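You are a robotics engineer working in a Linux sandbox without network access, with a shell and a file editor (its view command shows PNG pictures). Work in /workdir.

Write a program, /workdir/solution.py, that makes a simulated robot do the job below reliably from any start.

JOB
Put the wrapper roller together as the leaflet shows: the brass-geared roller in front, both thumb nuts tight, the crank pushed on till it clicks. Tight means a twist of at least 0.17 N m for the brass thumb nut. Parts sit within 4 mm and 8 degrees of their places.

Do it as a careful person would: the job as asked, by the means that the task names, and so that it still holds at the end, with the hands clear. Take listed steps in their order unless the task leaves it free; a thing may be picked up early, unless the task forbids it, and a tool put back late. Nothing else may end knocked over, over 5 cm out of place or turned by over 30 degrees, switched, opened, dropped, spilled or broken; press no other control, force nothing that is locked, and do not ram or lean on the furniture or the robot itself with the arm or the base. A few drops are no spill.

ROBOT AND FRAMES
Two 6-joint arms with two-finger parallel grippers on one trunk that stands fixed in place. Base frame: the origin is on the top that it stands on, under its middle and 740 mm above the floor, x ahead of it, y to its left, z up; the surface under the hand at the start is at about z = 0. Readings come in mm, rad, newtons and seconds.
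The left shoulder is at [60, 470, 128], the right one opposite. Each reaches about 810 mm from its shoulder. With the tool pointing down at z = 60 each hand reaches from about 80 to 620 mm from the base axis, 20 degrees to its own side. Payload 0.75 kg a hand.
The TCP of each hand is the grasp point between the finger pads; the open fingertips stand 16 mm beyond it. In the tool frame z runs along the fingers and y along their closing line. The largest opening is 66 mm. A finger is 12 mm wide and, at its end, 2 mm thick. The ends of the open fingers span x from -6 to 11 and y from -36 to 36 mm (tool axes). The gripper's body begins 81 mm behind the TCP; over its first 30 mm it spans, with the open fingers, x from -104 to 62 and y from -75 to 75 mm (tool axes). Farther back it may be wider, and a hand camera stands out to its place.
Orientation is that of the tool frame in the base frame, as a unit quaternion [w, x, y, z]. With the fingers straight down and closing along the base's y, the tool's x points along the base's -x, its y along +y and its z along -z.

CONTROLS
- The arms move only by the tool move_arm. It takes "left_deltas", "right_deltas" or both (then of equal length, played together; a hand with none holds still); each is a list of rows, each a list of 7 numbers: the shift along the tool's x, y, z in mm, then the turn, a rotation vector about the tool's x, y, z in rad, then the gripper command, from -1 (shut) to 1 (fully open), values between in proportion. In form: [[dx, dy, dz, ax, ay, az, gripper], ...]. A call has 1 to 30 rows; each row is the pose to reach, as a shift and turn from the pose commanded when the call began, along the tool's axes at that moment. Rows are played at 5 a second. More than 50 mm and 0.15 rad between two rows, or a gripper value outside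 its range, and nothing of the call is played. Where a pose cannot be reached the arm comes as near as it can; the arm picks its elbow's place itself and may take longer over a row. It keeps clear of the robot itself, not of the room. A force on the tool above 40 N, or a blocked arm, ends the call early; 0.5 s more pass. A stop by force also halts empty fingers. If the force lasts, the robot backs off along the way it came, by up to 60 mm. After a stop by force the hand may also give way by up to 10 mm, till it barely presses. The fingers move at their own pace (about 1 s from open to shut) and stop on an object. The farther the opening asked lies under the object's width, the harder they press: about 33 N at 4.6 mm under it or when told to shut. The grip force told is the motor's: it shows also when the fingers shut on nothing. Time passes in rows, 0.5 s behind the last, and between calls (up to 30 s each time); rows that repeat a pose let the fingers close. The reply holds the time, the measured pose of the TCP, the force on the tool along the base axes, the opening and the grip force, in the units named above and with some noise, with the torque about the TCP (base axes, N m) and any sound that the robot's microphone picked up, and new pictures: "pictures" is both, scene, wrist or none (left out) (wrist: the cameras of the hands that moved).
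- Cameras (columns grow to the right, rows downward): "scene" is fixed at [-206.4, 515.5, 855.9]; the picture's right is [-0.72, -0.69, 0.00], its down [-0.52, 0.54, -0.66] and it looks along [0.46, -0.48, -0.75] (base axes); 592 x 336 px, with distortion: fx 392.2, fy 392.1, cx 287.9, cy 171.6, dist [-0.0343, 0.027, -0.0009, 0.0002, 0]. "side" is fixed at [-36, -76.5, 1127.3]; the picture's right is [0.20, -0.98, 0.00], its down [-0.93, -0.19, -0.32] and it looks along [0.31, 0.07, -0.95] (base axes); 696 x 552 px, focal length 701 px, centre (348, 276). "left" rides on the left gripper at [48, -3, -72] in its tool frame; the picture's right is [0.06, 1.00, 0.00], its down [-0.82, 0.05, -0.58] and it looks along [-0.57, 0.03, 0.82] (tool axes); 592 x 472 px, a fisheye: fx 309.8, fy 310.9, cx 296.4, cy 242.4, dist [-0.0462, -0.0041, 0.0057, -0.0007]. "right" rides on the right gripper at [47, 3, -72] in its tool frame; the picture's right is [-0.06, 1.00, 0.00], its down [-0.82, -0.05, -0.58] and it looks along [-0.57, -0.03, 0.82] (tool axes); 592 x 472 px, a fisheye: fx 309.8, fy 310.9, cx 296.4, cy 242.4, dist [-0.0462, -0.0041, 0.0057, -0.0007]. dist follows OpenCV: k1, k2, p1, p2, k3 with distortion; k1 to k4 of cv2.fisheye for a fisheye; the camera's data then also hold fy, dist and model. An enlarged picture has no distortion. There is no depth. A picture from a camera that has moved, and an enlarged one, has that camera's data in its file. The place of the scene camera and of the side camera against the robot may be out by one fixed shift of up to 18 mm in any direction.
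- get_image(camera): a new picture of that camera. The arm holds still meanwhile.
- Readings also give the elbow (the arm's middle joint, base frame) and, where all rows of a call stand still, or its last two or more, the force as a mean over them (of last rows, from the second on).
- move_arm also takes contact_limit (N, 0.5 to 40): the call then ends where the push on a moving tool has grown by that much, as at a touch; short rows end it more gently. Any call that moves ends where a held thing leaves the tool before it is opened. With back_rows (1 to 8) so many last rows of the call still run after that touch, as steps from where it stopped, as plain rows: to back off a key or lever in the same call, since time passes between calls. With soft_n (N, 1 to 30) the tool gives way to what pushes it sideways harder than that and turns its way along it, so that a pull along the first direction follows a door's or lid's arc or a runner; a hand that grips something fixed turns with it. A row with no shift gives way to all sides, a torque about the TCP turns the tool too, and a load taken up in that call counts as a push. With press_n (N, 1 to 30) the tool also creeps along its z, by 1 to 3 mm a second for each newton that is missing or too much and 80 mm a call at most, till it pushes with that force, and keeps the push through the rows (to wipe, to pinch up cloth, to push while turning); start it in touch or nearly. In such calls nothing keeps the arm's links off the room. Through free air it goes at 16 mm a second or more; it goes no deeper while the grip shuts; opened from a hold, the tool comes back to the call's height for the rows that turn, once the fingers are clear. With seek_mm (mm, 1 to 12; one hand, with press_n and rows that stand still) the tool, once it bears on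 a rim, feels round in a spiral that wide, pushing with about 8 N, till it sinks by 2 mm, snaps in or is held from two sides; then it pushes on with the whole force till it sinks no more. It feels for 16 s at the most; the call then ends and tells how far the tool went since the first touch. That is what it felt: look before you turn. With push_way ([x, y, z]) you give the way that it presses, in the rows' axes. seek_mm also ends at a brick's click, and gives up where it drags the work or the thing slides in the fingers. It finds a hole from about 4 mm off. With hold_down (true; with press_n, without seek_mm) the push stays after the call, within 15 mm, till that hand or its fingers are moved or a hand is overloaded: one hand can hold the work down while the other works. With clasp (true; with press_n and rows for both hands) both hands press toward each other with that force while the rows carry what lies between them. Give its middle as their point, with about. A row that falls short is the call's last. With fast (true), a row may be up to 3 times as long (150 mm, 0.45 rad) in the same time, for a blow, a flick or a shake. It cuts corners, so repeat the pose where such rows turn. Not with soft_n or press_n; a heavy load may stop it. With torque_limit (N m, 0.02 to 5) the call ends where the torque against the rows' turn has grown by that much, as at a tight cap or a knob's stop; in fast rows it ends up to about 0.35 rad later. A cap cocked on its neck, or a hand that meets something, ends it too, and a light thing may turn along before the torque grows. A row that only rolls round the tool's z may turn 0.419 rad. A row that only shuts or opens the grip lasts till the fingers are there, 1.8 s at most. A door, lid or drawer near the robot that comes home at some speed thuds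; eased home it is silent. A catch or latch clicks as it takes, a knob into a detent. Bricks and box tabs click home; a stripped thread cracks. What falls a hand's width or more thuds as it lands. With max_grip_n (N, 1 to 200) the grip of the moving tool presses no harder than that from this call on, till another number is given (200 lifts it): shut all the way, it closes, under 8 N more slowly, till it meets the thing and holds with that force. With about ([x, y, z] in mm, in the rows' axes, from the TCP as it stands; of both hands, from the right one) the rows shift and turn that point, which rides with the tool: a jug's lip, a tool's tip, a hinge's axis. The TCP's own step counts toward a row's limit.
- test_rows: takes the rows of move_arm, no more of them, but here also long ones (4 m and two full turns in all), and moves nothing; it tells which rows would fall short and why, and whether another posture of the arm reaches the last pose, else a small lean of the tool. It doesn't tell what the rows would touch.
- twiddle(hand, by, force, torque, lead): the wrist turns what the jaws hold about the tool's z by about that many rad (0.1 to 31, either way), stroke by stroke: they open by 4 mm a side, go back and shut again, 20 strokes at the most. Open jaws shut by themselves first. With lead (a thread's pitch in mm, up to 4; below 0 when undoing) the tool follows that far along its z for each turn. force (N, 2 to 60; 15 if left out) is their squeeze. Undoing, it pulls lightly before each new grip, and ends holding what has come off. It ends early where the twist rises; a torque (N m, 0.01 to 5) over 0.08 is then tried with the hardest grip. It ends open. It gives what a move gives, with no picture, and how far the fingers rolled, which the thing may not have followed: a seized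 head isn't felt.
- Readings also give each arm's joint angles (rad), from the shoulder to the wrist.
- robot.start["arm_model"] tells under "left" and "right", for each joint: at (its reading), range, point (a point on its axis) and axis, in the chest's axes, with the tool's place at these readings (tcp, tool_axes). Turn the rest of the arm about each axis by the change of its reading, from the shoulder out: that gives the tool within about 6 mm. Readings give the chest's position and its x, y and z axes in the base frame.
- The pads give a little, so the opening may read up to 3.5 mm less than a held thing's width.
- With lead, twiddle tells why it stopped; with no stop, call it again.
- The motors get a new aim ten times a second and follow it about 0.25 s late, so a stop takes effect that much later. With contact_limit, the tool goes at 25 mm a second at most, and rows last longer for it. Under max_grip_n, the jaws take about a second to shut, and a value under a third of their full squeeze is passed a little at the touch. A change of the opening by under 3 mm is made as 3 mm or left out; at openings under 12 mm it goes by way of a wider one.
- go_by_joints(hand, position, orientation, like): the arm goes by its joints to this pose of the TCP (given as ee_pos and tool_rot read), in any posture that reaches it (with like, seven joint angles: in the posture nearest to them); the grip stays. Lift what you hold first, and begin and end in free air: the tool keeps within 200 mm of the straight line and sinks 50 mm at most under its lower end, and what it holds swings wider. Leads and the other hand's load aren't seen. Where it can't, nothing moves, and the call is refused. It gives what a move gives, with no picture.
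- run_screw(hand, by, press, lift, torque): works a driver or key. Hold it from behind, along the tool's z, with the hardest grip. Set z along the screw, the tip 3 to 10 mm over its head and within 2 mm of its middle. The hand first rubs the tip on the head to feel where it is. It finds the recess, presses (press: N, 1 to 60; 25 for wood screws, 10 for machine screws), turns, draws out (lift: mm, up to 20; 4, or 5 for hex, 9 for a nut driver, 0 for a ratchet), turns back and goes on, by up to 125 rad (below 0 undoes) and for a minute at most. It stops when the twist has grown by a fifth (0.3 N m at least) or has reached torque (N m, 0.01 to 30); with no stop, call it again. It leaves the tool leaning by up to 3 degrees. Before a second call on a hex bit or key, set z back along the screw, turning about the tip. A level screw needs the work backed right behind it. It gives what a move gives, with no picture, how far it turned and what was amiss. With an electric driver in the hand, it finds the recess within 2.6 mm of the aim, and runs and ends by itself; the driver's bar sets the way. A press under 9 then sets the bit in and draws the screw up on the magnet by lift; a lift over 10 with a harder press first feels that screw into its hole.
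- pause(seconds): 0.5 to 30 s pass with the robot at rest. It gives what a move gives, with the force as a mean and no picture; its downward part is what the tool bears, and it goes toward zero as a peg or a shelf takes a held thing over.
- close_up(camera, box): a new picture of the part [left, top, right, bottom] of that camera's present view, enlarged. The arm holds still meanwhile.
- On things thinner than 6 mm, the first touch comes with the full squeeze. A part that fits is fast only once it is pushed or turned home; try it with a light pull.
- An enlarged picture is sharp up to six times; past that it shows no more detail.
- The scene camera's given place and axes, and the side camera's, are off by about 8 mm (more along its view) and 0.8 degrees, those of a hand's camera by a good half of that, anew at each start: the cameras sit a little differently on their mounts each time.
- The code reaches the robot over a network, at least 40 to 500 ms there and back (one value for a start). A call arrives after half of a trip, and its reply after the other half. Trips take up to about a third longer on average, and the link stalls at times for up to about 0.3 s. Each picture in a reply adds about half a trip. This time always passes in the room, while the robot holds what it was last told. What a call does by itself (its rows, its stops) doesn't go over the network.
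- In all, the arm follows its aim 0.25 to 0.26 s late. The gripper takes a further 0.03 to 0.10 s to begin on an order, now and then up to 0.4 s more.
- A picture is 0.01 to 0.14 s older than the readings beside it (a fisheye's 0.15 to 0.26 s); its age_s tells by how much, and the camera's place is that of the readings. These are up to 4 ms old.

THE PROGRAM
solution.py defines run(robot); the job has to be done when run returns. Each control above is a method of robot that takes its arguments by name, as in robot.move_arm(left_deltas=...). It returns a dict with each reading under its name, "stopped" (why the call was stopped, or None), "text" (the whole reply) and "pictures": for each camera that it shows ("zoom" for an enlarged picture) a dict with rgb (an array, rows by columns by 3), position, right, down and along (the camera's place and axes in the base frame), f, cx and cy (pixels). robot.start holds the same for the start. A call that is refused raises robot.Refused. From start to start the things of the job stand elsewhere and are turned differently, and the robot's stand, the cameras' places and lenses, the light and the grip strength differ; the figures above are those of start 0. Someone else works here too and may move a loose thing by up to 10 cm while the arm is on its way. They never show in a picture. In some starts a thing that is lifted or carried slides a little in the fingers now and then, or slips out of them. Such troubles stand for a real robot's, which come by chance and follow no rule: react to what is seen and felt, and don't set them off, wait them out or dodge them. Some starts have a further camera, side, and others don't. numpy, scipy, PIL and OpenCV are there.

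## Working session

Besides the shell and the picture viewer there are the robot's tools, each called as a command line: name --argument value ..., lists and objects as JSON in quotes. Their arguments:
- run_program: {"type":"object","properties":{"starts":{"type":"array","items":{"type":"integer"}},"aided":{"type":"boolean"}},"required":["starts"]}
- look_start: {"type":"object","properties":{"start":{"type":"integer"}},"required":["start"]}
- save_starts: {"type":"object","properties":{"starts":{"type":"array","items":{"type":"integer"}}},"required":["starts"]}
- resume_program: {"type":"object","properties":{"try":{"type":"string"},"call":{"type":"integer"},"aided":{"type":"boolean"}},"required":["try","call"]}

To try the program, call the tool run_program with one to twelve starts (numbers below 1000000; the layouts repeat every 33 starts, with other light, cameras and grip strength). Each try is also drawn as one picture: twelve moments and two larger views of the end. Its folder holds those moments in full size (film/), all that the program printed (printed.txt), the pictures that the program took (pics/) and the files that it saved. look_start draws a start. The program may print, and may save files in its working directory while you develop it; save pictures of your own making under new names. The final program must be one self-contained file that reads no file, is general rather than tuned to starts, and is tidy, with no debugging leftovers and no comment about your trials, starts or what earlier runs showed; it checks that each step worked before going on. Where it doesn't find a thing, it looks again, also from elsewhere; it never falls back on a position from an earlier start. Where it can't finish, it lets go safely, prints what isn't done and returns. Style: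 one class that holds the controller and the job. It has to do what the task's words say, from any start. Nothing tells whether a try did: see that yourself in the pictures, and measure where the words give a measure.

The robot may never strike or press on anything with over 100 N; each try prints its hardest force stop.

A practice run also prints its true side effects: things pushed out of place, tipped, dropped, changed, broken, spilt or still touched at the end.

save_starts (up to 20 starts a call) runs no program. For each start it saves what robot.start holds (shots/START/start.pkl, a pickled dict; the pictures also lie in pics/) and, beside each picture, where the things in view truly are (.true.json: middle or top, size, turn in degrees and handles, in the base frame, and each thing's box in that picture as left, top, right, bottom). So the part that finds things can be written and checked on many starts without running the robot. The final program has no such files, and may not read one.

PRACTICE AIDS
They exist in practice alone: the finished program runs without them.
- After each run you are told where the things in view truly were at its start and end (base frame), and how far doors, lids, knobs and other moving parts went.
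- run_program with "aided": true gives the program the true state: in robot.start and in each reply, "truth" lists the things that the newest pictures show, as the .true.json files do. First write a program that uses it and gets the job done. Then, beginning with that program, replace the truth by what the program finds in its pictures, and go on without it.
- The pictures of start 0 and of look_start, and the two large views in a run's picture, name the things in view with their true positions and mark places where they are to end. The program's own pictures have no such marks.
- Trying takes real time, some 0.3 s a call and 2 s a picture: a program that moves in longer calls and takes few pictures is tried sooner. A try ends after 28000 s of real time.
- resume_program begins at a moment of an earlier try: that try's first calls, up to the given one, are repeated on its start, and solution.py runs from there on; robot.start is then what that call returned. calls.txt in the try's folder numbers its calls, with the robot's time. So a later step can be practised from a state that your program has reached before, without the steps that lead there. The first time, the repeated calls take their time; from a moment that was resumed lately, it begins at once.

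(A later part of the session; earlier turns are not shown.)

run_program --starts '[145,175,138,148,149,150,152,153,154,155]' --aided true

```text
start 145: the program ran to its end; ended at 1298 s after 811 calls; force stops 1, the hardest at 40 N; side effects: none; picture: runs/043_start145/film.png
truly, at the start (base frame, mm): steel flour pan middle [236.0, 322.0, 18.0], turned 83.0 degrees; white wiper bar middle [515.0, -340.0, 23.0], turned -90.0 degrees; drive roller middle [490.0, 231.0, 25.0], turned 0.0 degrees; blue bearing block middle [271.0, -36.0, 23.0], turned -22.0 degrees; white wiper bar middle [470.0, -340.0, 23.0], turned -90.0 degrees; idler roller middle [420.0, 242.0, 25.0], turned 0.0 degrees; blue bearing block middle [128.0, -178.0, 15.0], turned -40.0 degrees; yellow hopper middle [273.0, -462.0, 30.0], turned -108.0 degrees; grey gear guard middle [375.0, -245.0, 58.0], turned -90.0 degrees; brass thumb nut middle [275.0, -135.0, 17.0], turned -90.0 degrees; brass thumb nut middle [288.0, -199.0, 17.0], turned -89.0 degrees; crank middle [400.0, -367.0, 19.0], turned 0.0 degrees; red roller frame middle [415.0, -36.0, 77.0], turned -90.0 degrees; green drying board middle [385.0, -50.0, 11.0], turned -90.0 degrees; wrapper roller leaflet middle [640.0, -49.0, 133.0], turned -90.0 degrees
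truly, at the end (base frame, mm): steel flour pan middle [413.0, -50.0, 31.0], turned -90.0 degrees; white wiper bar middle [453.0, -53.0, 105.0], turned -90.0 degrees; drive roller middle [399.0, -52.0, 98.0], turned 0.0 degrees; blue bearing block middle [414.0, 41.0, 118.0], turned 90.0 degrees; white wiper bar middle [377.0, -51.0, 105.0], turned -90.0 degrees; idler roller middle [430.0, -43.0, 98.0], turned -180.0 degrees; blue bearing block middle [415.0, -139.0, 118.0], turned -90.0 degrees; yellow hopper middle [416.0, -49.0, 134.0], turned 90.0 degrees; grey gear guard middle [414.0, 65.0, 71.0], turned -90.0 degrees; brass thumb nut middle [415.0, 40.0, 142.0], turned -71.0 degrees; brass thumb nut middle [415.0, -140.0, 142.0], turned -100.0 degrees; crank middle [399.0, -194.0, 70.0], turned 3.0 degrees; delivery label middle [295.0, -700.0, 75.0], turned -90.0 degrees; label feeder middle [321.0, -700.0, 38.0], turned -90.0 degrees; prawn dumpling pack middle [125.0, -715.0, 20.0], turned -87.0 degrees; chicken dumpling pack middle [25.0, -715.0, 20.0], turned -87.0 degrees
The wrapper roller is put together.
calls 811 pics 122 real 1549 cpu 93

start 175: the program ran to its end; ended at 1172 s after 707 calls; force stops 0; side effects: none; picture: runs/043_start175/film.png
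truly, at the start (base frame, mm): steel flour pan middle [285.0, 293.0, 18.0], turned 12.0 degrees; white wiper bar middle [515.0, -340.0, 23.0], turned -90.0 degrees; drive roller middle [490.0, 231.0, 25.0], turned 0.0 degrees; blue bearing block middle [286.0, 137.0, 23.0], turned 173.0 degrees; white wiper bar middle [470.0, -340.0, 23.0], turned -90.0 degrees; idler roller middle [420.0, 242.0, 25.0], turned 0.0 degrees; blue bearing block middle [167.0, -129.0, 15.0], turned -89.0 degrees; yellow hopper middle [248.0, -367.0, 26.0], turned -81.0 degrees; grey gear guard middle [375.0, -245.0, 58.0], turned -90.0 degrees; brass thumb nut middle [291.0, -143.0, 17.0], turned -49.0 degrees; brass thumb nut middle [296.0, -226.0, 17.0], turned -23.0 degrees; crank middle [400.0, -367.0, 19.0], turned 0.0 degrees; red roller frame middle [415.0, -36.0, 77.0], turned -90.0 degrees; green drying board middle [385.0, -50.0, 11.0], turned -90.0 degrees; wrapper roller leaflet middle [637.0, -50.0, 133.0], turned -90.0 degrees
truly, at the end (base frame, mm): steel flour pan middle [413.0, -49.0, 31.0], turned -90.0 degrees; white wiper bar middle [453.0, -52.0, 105.0], turned -90.0 degrees; drive roller middle [399.0, -53.0, 98.0], turned 0.0 degrees; blue bearing block middle [415.0, 39.0, 118.0], turned -90.0 degrees; white wiper bar middle [377.0, -52.0, 105.0], turned -90.0 degrees; idler roller middle [431.0, -46.0, 98.0], turned 180.0 degrees; blue bearing block middle [414.0, -140.0, 118.0], turned -90.0 degrees; yellow hopper middle [415.0, -50.0, 134.0], turned 90.0 degrees; grey gear guard middle [414.0, 63.0, 71.0], turned -90.0 degrees; brass thumb nut middle [415.0, -141.0, 142.0], turned -115.0 degrees; brass thumb nut middle [415.0, 39.0, 142.0], turned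 38.0 degrees; crank middle [400.0, -195.0, 70.0], turned 0.0 degrees; delivery label middle [295.0, -700.0, 75.0], turned -90.0 degrees; label feeder middle [321.0, -700.0, 38.0], turned -90.0 degrees; prawn dumpling pack middle [125.0, -715.0, 20.0], turned -87.0 degrees; chicken dumpling pack middle [25.0, -715.0, 20.0], turned -87.0 degrees
The wrapper roller is put together.
calls 707 pics 99 real 1433 cpu 77

start 138: the program ran to its end; ended at 1179 s after 758 calls; force stops 0; side effects: none; picture: runs/043_start138/film.png
truly, at the start (base frame, mm): steel flour pan middle [267.0, 343.0, 18.0], turned 145.0 degrees; white wiper bar middle [490.0, -397.0, 23.0], turned 83.0 degrees; drive roller middle [490.0, 281.0, 25.0], turned 0.0 degrees; blue bearing block middle [127.0, -63.0, 15.0], turned -2.0 degrees; white wiper bar middle [557.0, -356.0, 15.0], turned 96.0 degrees; idler roller middle [420.0, 292.0, 25.0], turned 0.0 degrees; blue bearing block middle [266.0, 113.0, 23.0], turned 25.0 degrees; yellow hopper middle [213.0, -334.0, 26.0], turned -116.0 degrees; grey gear guard middle [375.0, -195.0, 58.0], turned -90.0 degrees; brass thumb nut middle [274.0, -109.0, 17.0], turned -139.0 degrees; brass thumb nut middle [275.0, -155.0, 17.0], turned -90.0 degrees; crank middle [400.0, -317.0, 19.0], turned 0.0 degrees; delivery label middle [295.0, -650.0, 75.0], turned -90.0 degrees; label feeder middle [321.0, -650.0, 38.0], turned -90.0 degrees; red roller frame middle [415.0, 14.0, 77.0], turned -90.0 degrees; green drying board middle [385.0, 0.0, 11.0], turned -90.0 degrees
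truly, at the end (base frame, mm): steel flour pan middle [414.0, 0.0, 31.0], turned -90.0 degrees; white wiper bar middle [453.0, -4.0, 105.0], turned 90.0 degrees; drive roller middle [399.0, -2.0, 98.0], turned 0.0 degrees; blue bearing block middle [414.0, -91.0, 118.0], turned 90.0 degrees; white wiper bar middle [377.0, -2.0, 105.0], turned 90.0 degrees; idler roller middle [431.0, 6.0, 98.0], turned -180.0 degrees; blue bearing block middle [415.0, 91.0, 118.0], turned -90.0 degrees; yellow hopper middle [416.0, -2.0, 136.0], turned -90.0 degrees; grey gear guard middle [414.0, 115.0, 71.0], turned -90.0 degrees; brass thumb nut middle [415.0, 90.0, 142.0], turned -72.0 degrees; brass thumb nut middle [415.0, -90.0, 142.0], turned -70.0 degrees; crank middle [400.0, -144.0, 70.0], turned 147.0 degrees; delivery label middle [295.0, -650.0, 75.0], turned -90.0 degrees; label feeder middle [321.0, -650.0, 38.0], turned -90.0 degrees; prawn dumpling pack middle [125.0, -665.0, 20.0], turned -87.0 degrees; chicken dumpling pack middle [25.0, -665.0, 20.0], turned -87.0 degrees
The wrapper roller is put together.
calls 758 pics 104 real 1467 cpu 79

start 148: the program ran to its end; ended at 1426 s after 703 calls; force stops 0; side effects: none; picture: runs/043_start148/film.png
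truly, at the start (base frame, mm): steel flour pan middle [237.0, 303.0, 18.0], turned 91.0 degrees; white wiper bar middle [515.0, -340.0, 23.0], turned -90.0 degrees; drive roller middle [490.0, 231.0, 25.0], turned 0.0 degrees; blue bearing block middle [217.0, 114.0, 19.0], turned -53.0 degrees; white wiper bar middle [470.0, -340.0, 23.0], turned -90.0 degrees; idler roller middle [420.0, 242.0, 25.0], turned 0.0 degrees; blue bearing block middle [176.0, -67.0, 15.0], turned -85.0 degrees; yellow hopper middle [231.0, -457.0, 26.0], turned -72.0 degrees; grey gear guard middle [375.0, -245.0, 58.0], turned -90.0 degrees; brass thumb nut middle [278.0, -69.0, 17.0], turned 7.0 degrees; brass thumb nut middle [262.0, -257.0, 17.0], turned 130.0 degrees; crank middle [400.0, -367.0, 19.0], turned 0.0 degrees; delivery label middle [295.0, -700.0, 75.0], turned -90.0 degrees; label feeder middle [321.0, -700.0, 38.0], turned -90.0 degrees; red roller frame middle [415.0, -36.0, 77.0], turned -90.0 degrees; green drying board middle [385.0, -50.0, 11.0], turned -90.0 degrees
truly, at the end (base frame, mm): steel flour pan middle [414.0, -50.0, 31.0], turned -91.0 degrees; white wiper bar middle [453.0, -53.0, 105.0], turned -90.0 degrees; drive roller middle [399.0, -52.0, 98.0], turned 180.0 degrees; blue bearing block middle [414.0, -140.0, 118.0], turned -90.0 degrees; white wiper bar middle [377.0, -52.0, 105.0], turned -90.0 degrees; idler roller middle [431.0, -45.0, 98.0], turned 180.0 degrees; blue bearing block middle [414.0, 41.0, 118.0], turned -90.0 degrees; yellow hopper middle [415.0, -49.0, 134.0], turned 91.0 degrees; grey gear guard middle [414.0, 65.0, 71.0], turned -90.0 degrees; brass thumb nut middle [415.0, 40.0, 142.0], turned 15.0 degrees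; brass thumb nut middle [415.0, -140.0, 142.0], turned 99.0 degrees; crank middle [399.0, -194.0, 70.0], turned 2.0 degrees; delivery label middle [295.0, -700.0, 75.0], turned -90.0 degrees; label feeder middle [321.0, -700.0, 38.0], turned -90.0 degrees; prawn dumpling pack middle [125.0, -715.0, 20.0], turned -87.0 degrees; chicken dumpling pack middle [25.0, -715.0, 20.0], turned -87.0 degrees
The wrapper roller is put together.
calls 703 pics 103 real 1668 cpu 78

start 149: the program ran to its end; ended at 1486 s after 816 calls; force stops 0; side effects: none; picture: runs/043_start149/film.png
truly, at the start (base frame, mm): steel flour pan middle [280.0, 316.0, 18.0], turned 24.0 degrees; white wiper bar middle [515.0, -290.0, 23.0], turned -90.0 degrees; drive roller middle [490.0, 281.0, 25.0], turned 0.0 degrees; blue bearing block middle [172.0, -29.0, 15.0], turned 147.0 degrees; white wiper bar middle [470.0, -290.0, 23.0], turned -90.0 degrees; idler roller middle [420.0, 292.0, 25.0], turned 0.0 degrees; blue bearing block middle [290.0, 63.0, 23.0], turned 161.0 degrees; yellow hopper middle [216.0, -290.0, 26.0], turned -89.0 degrees; grey gear guard middle [375.0, -195.0, 58.0], turned -90.0 degrees; brass thumb nut middle [265.0, -33.0, 17.0], turned 61.0 degrees; brass thumb nut middle [275.0, -155.0, 17.0], turned -90.0 degrees; crank middle [400.0, -317.0, 19.0], turned 0.0 degrees; red roller frame middle [415.0, 14.0, 77.0], turned -90.0 degrees; green drying board middle [385.0, 0.0, 11.0], turned -90.0 degrees; wrapper roller leaflet middle [637.0, 0.0, 133.0], turned -90.0 degrees
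truly, at the end (base frame, mm): steel flour pan middle [414.0, 0.0, 31.0], turned 90.0 degrees; white wiper bar middle [377.0, -1.0, 105.0], turned -90.0 degrees; drive roller middle [399.0, -2.0, 98.0], turned 0.0 degrees; blue bearing block middle [415.0, 90.0, 118.0], turned -90.0 degrees; white wiper bar middle [453.0, -3.0, 105.0], turned -90.0 degrees; idler roller middle [431.0, 5.0, 98.0], turned 180.0 degrees; blue bearing block middle [415.0, -91.0, 118.0], turned 90.0 degrees; yellow hopper middle [415.0, 0.0, 134.0], turned 91.0 degrees; grey gear guard middle [415.0, 115.0, 71.0], turned -90.0 degrees; brass thumb nut middle [415.0, 90.0, 142.0], turned -7.0 degrees; brass thumb nut middle [415.0, -90.0, 142.0], turned -28.0 degrees; crank middle [399.0, -144.0, 70.0], turned 2.0 degrees; delivery label middle [295.0, -650.0, 75.0], turned -90.0 degrees; label feeder middle [321.0, -650.0, 38.0], turned -90.0 degrees; prawn dumpling pack middle [125.0, -665.0, 20.0], turned -87.0 degrees
The wrapper roller is put together.
calls 816 pics 117 real 1701 cpu 85

start 150: the program ran to its end; ended at 1244 s after 787 calls; force stops 0; side effects: none; picture: runs/043_start150/film.png
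truly, at the start (base frame, mm): steel flour pan middle [252.0, 304.0, 18.0], turned -114.0 degrees; white wiper bar middle [515.0, -290.0, 23.0], turned -90.0 degrees; drive roller middle [490.0, 281.0, 25.0], turned 0.0 degrees; blue bearing block middle [164.0, -18.0, 15.0], turned -73.0 degrees; white wiper bar middle [470.0, -290.0, 23.0], turned -90.0 degrees; idler roller middle [420.0, 292.0, 25.0], turned 0.0 degrees; blue bearing block middle [126.0, 109.0, 15.0], turned 166.0 degrees; yellow hopper middle [255.0, -351.0, 30.0], turned 23.0 degrees; grey gear guard middle [375.0, -195.0, 58.0], turned -90.0 degrees; brass thumb nut middle [274.0, -66.0, 17.0], turned 79.0 degrees; brass thumb nut middle [256.0, -144.0, 17.0], turned 36.0 degrees; crank middle [400.0, -317.0, 19.0], turned 0.0 degrees; red roller frame middle [415.0, 14.0, 77.0], turned -90.0 degrees; green drying board middle [385.0, 0.0, 11.0], turned -90.0 degrees; wrapper roller leaflet middle [637.0, 0.0, 133.0], turned -90.0 degrees
truly, at the end (base frame, mm): steel flour pan middle [414.0, -1.0, 31.0], turned -90.0 degrees; white wiper bar middle [377.0, -2.0, 105.0], turned -90.0 degrees; drive roller middle [400.0, -3.0, 98.0], turned 0.0 degrees; blue bearing block middle [415.0, 90.0, 118.0], turned 90.0 degrees; white wiper bar middle [453.0, -4.0, 105.0], turned -90.0 degrees; idler roller middle [431.0, 7.0, 98.0], turned 180.0 degrees; blue bearing block middle [415.0, -91.0, 118.0], turned 87.0 degrees; yellow hopper middle [416.0, -1.0, 134.0], turned 90.0 degrees; grey gear guard middle [415.0, 115.0, 71.0], turned -90.0 degrees; brass thumb nut middle [415.0, -90.0, 142.0], turned -81.0 degrees; brass thumb nut middle [415.0, 90.0, 142.0], turned 111.0 degrees; crank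 middle [399.0, -145.0, 70.0], turned 180.0 degrees; delivery label middle [295.0, -650.0, 75.0], turned -90.0 degrees; label feeder middle [321.0, -650.0, 38.0], turned -90.0 degrees; prawn dumpling pack middle [125.0, -665.0, 20.0], turned -87.0 degrees; chicken dumpling pack middle [25.0, -665.0, 20.0], turned -87.0 degrees
The wrapper roller is put together.
calls 787 pics 111 real 1466 cpu 85

start 152: the program ran to its end; ended at 1354 s after 760 calls; force stops 0; side effects: none; picture: runs/043_start152/film.png
truly, at the start (base frame, mm): steel flour pan middle [309.0, 368.0, 18.0], turned -67.0 degrees; white wiper bar middle [515.0, -290.0, 23.0], turned -90.0 degrees; drive roller middle [490.0, 281.0, 25.0], turned 0.0 degrees; blue bearing block middle [154.0, -63.0, 15.0], turned 107.0 degrees; white wiper bar middle [470.0, -290.0, 23.0], turned -90.0 degrees; idler roller middle [420.0, 292.0, 25.0], turned 0.0 degrees; blue bearing block middle [83.0, 105.0, 15.0], turned -51.0 degrees; yellow hopper middle [247.0, -385.0, 26.0], turned 162.0 degrees; grey gear guard middle [375.0, -195.0, 58.0], turned -90.0 degrees; brass thumb nut middle [275.0, -85.0, 17.0], turned -90.0 degrees; brass thumb nut middle [267.0, -165.0, 17.0], turned 118.0 degrees; crank middle [400.0, -317.0, 19.0], turned 0.0 degrees; delivery label middle [295.0, -650.0, 75.0], turned -90.0 degrees; label feeder middle [321.0, -650.0, 38.0], turned -90.0 degrees; red roller frame middle [415.0, 14.0, 77.0], turned -90.0 degrees; green drying board middle [385.0, 0.0, 11.0], turned -90.0 degrees
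truly, at the end (base frame, mm): steel flour pan middle [414.0, 1.0, 31.0], turned 90.0 degrees; white wiper bar middle [377.0, 2.0, 105.0], turned -90.0 degrees; drive roller middle [399.0, -2.0, 98.0], turned 180.0 degrees; blue bearing block middle [415.0, 91.0, 118.0], turned -90.0 degrees; white wiper bar middle [453.0, -3.0, 105.0], turned -90.0 degrees; idler roller middle [431.0, 5.0, 98.0], turned 0.0 degrees; blue bearing block middle [415.0, -90.0, 118.0], turned 90.0 degrees; yellow hopper middle [415.0, 0.0, 134.0], turned -90.0 degrees; grey gear guard middle [415.0, 115.0, 71.0], turned -91.0 degrees; brass thumb nut middle [415.0, -90.0, 142.0], turned 54.0 degrees; brass thumb nut middle [415.0, 90.0, 142.0], turned 113.0 degrees; crank middle [400.0, -144.0, 70.0], turned 1.0 degrees; delivery label middle [295.0, -650.0, 75.0], turned -90.0 degrees; label feeder middle [321.0, -650.0, 38.0], turned -90.0 degrees; prawn dumpling pack middle [125.0, -665.0, 20.0], turned -87.0 degrees; chicken dumpling pack middle [25.0, -665.0, 20.0], turned -87.0 degrees
The wrapper roller is put together.
calls 760 pics 110 real 1581 cpu 83

start 153: the program ran to its end; ended at 1463 s after 827 calls; force stops 0; side effects: none; picture: runs/043_start153/film.png
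truly, at the start (base frame, mm): steel flour pan middle [276.0, 277.0, 18.0], turned -22.0 degrees; white wiper bar middle [515.0, -290.0, 23.0], turned -90.0 degrees; drive roller middle [490.0, 281.0, 25.0], turned 0.0 degrees; blue bearing block middle [169.0, 65.0, 15.0], turned -151.0 degrees; white wiper bar middle [470.0, -290.0, 23.0], turned -90.0 degrees; idler roller middle [420.0, 292.0, 25.0], turned 0.0 degrees; blue bearing block middle [248.0, -201.0, 23.0], turned 101.0 degrees; yellow hopper middle [229.0, -411.0, 26.0], turned -94.0 degrees; grey gear guard middle [375.0, -195.0, 58.0], turned -90.0 degrees; brass thumb nut middle [275.0, -85.0, 17.0], turned -90.0 degrees; brass thumb nut middle [284.0, -144.0, 17.0], turned 166.0 degrees; crank middle [400.0, -317.0, 19.0], turned 0.0 degrees; red roller frame middle [415.0, 14.0, 77.0], turned -90.0 degrees; green drying board middle [385.0, 0.0, 11.0], turned -90.0 degrees; wrapper roller leaflet middle [637.0, 0.0, 133.0], turned -90.0 degrees
truly, at the end (base frame, mm): steel flour pan middle [413.0, 0.0, 31.0], turned 90.0 degrees; white wiper bar middle [377.0, -1.0, 105.0], turned -90.0 degrees; drive roller middle [399.0, -2.0, 98.0], turned 180.0 degrees; blue bearing block middle [415.0, 90.0, 118.0], turned 90.0 degrees; white wiper bar middle [453.0, -3.0, 105.0], turned -90.0 degrees; idler roller middle [431.0, 5.0, 98.0], turned 180.0 degrees; blue bearing block middle [415.0, -90.0, 118.0], turned -89.0 degrees; yellow hopper middle [415.0, 1.0, 134.0], turned 91.0 degrees; grey gear guard middle [415.0, 114.0, 71.0], turned -90.0 degrees; brass thumb nut middle [415.0, 90.0, 142.0], turned -96.0 degrees; brass thumb nut middle [415.0, -90.0, 142.0], turned -87.0 degrees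; crank middle [400.0, -144.0, 70.0], turned 1.0 degrees; delivery label middle [295.0, -650.0, 75.0], turned -90.0 degrees; label feeder middle [321.0, -650.0, 38.0], turned -90.0 degrees; prawn dumpling pack middle [125.0, -665.0, 20.0], turned -87.0 degrees; chicken dumpling pack middle [25.0, -665.0, 20.0], turned -87.0 degrees
The wrapper roller is put together.
calls 827 pics 115 real 1674 cpu 88

start 154: the program ran to its end; ended at 1265 s after 789 calls; force stops 0; side effects: none; picture: runs/043_start154/film.png
truly, at the start (base frame, mm): steel flour pan middle [238.0, 286.0, 18.0], turned -83.0 degrees; white wiper bar middle [515.0, -290.0, 23.0], turned -90.0 degrees; drive roller middle [490.0, 281.0, 25.0], turned 0.0 degrees; blue bearing block middle [283.0, 90.0, 23.0], turned -125.0 degrees; white wiper bar middle [470.0, -290.0, 23.0], turned -90.0 degrees; idler roller middle [420.0, 292.0, 25.0], turned 0.0 degrees; blue bearing block middle [261.0, -25.0, 23.0], turned -83.0 degrees; yellow hopper middle [226.0, -261.0, 30.0], turned 22.0 degrees; grey gear guard middle [375.0, -195.0, 58.0], turned -90.0 degrees; brass thumb nut middle [275.0, -85.0, 17.0], turned -90.0 degrees; brass thumb nut middle [263.0, -134.0, 17.0], turned -12.0 degrees; crank middle [400.0, -317.0, 19.0], turned 0.0 degrees; red roller frame middle [415.0, 14.0, 77.0], turned -90.0 degrees; green drying board middle [385.0, 0.0, 11.0], turned -90.0 degrees; wrapper roller leaflet middle [637.0, 0.0, 133.0], turned -90.0 degrees
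truly, at the end (base frame, mm): steel flour pan middle [413.0, 1.0, 31.0], turned 90.0 degrees; white wiper bar middle [377.0, 1.0, 105.0], turned -90.0 degrees; drive roller middle [399.0, -2.0, 98.0], turned 180.0 degrees; blue bearing block middle [414.0, -90.0, 118.0], turned -90.0 degrees; white wiper bar middle [453.0, -2.0, 105.0], turned -90.0 degrees; idler roller middle [431.0, 7.0, 98.0], turned 180.0 degrees; blue bearing block middle [414.0, 91.0, 118.0], turned 90.0 degrees; yellow hopper middle [415.0, 0.0, 134.0], turned 90.0 degrees; grey gear guard middle [415.0, 115.0, 71.0], turned -90.0 degrees; brass thumb nut middle [415.0, 90.0, 142.0], turned -96.0 degrees; brass thumb nut middle [415.0, -90.0, 142.0], turned -164.0 degrees; crank middle [399.0, -144.0, 70.0], turned 7.0 degrees; delivery label middle [295.0, -650.0, 75.0], turned -90.0 degrees; label feeder middle [321.0, -650.0, 38.0], turned -90.0 degrees; prawn dumpling pack middle [125.0, -665.0, 20.0], turned -87.0 degrees; chicken dumpling pack middle [25.0, -665.0, 20.0], turned -87.0 degrees
The wrapper roller is put together.
calls 789 pics 120 real 1533 cpu 94

start 155: the program ran to its end; ended at 1359 s after 822 calls; force stops 0; side effects: none; picture: runs/043_start155/film.png
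truly, at the start (base frame, mm): steel flour pan middle [271.0, 327.0, 18.0], turned -117.0 degrees; white wiper bar middle [550.0, -363.0, 15.0], turned 85.0 degrees; drive roller middle [490.0, 281.0, 25.0], turned 0.0 degrees; blue bearing block middle [256.0, 171.0, 23.0], turned 41.0 degrees; white wiper bar middle [470.0, -290.0, 23.0], turned -90.0 degrees; idler roller middle [420.0, 292.0, 25.0], turned 0.0 degrees; blue bearing block middle [133.0, -32.0, 15.0], turned 72.0 degrees; yellow hopper middle [235.0, -337.0, 30.0], turned 2.0 degrees; grey gear guard middle [375.0, -195.0, 58.0], turned -90.0 degrees; brass thumb nut middle [283.0, -16.0, 17.0], turned 21.0 degrees; brass thumb nut middle [264.0, -137.0, 17.0], turned -35.0 degrees; crank middle [400.0, -317.0, 19.0], turned 0.0 degrees; red roller frame middle [415.0, 14.0, 77.0], turned -90.0 degrees; green drying board middle [385.0, 0.0, 11.0], turned -90.0 degrees; wrapper roller leaflet middle [637.0, 0.0, 133.0], turned -90.0 degrees
truly, at the end (base frame, mm): steel flour pan middle [415.0, 1.0, 31.0], turned 90.0 degrees; white wiper bar middle [377.0, -2.0, 105.0], turned 90.0 degrees; drive roller middle [399.0, -3.0, 98.0], turned 0.0 degrees; blue bearing block middle [415.0, -89.0, 118.0], turned 90.0 degrees; white wiper bar middle [453.0, -2.0, 105.0], turned -90.0 degrees; idler roller middle [431.0, 5.0, 98.0], turned 180.0 degrees; blue bearing block middle [415.0, 90.0, 118.0], turned -90.0 degrees; yellow hopper middle [414.0, -2.0, 134.0], turned 90.0 degrees; grey gear guard middle [414.0, 115.0, 71.0], turned -90.0 degrees; brass thumb nut middle [415.0, 90.0, 142.0], turned -29.0 degrees; brass thumb nut middle [415.0, -90.0, 142.0], turned 113.0 degrees; crank middle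 [400.0, -145.0, 70.0], turned 0.0 degrees; delivery label middle [295.0, -650.0, 75.0], turned -90.0 degrees; label feeder middle [321.0, -650.0, 38.0], turned -90.0 degrees; prawn dumpling pack middle [125.0, -665.0, 20.0], turned -87.0 degrees; chicken dumpling pack middle [25.0, -665.0, 20.0], turned -87.0 degrees
The wrapper roller is put together.
calls 822 pics 117 real 1612 cpu 95
```

```bash
cd /workdir && ls && ls runs | tail -30
```

```text
final_039.py
pics
runs
shots
solution.py
src
src_036
src_038
src_042
start0
tools
v
036_start9
037_start4
038_start11
038_start4
038_start5
038_start9
039_start118
039_start99
040_start118
041_start118
041_start134
041_start138
041_start140
041_start142
041_start145
041_start146
041_start147
041_start157
041_start158
042_start142
043_start138
043_start145
043_start148
043_start149
043_start150
043_start152
043_start153
043_start154
043_start155
043_start175
```

```bash
cd /workdir && tools/sumry 043 | cut -c1-200 | head -80; wc -l src/*
```

```text
== 043_start138: 
== 043_start145: 71 a pose is out of reach of left arm;453 a nut did not get tight;569 a nut did not get tight;591 stopped left stopped in row 7 (left hand): fo;591 left arm was stopped: stopped in ro
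== 043_start148: 
== 043_start149: 177 bar is not in its seat;472 a nut did not get tight;594 a nut did not get tight;
== 043_start150: 339 fingers did not shut on the nut;448 a nut did not get tight;571 a nut did not get tight;
== 043_start152: 
== 043_start153: 329 fingers did not shut on the block;465 a nut did not get tight;799 crank did not click home;
== 043_start154: 100 pan is not in its seat;117 fingers did not shut on the pan;573 a nut did not get tight;
== 043_start155: 392 stopped left stopped in row 6 (left hand): he;392 left arm was stopped: stopped in row 6 (left ;496 a nut did not get tight;
== 043_start175: 
   191 src/a_geometry.py
   194 src/b_parts.py
   226 src/c_vision.py
   174 src/c_wsearch.py
   113 src/d_arm.py
   504 src/e_control.py
   113 src/f_plan.py
   503 src/g_handle.py
  2018 total
```

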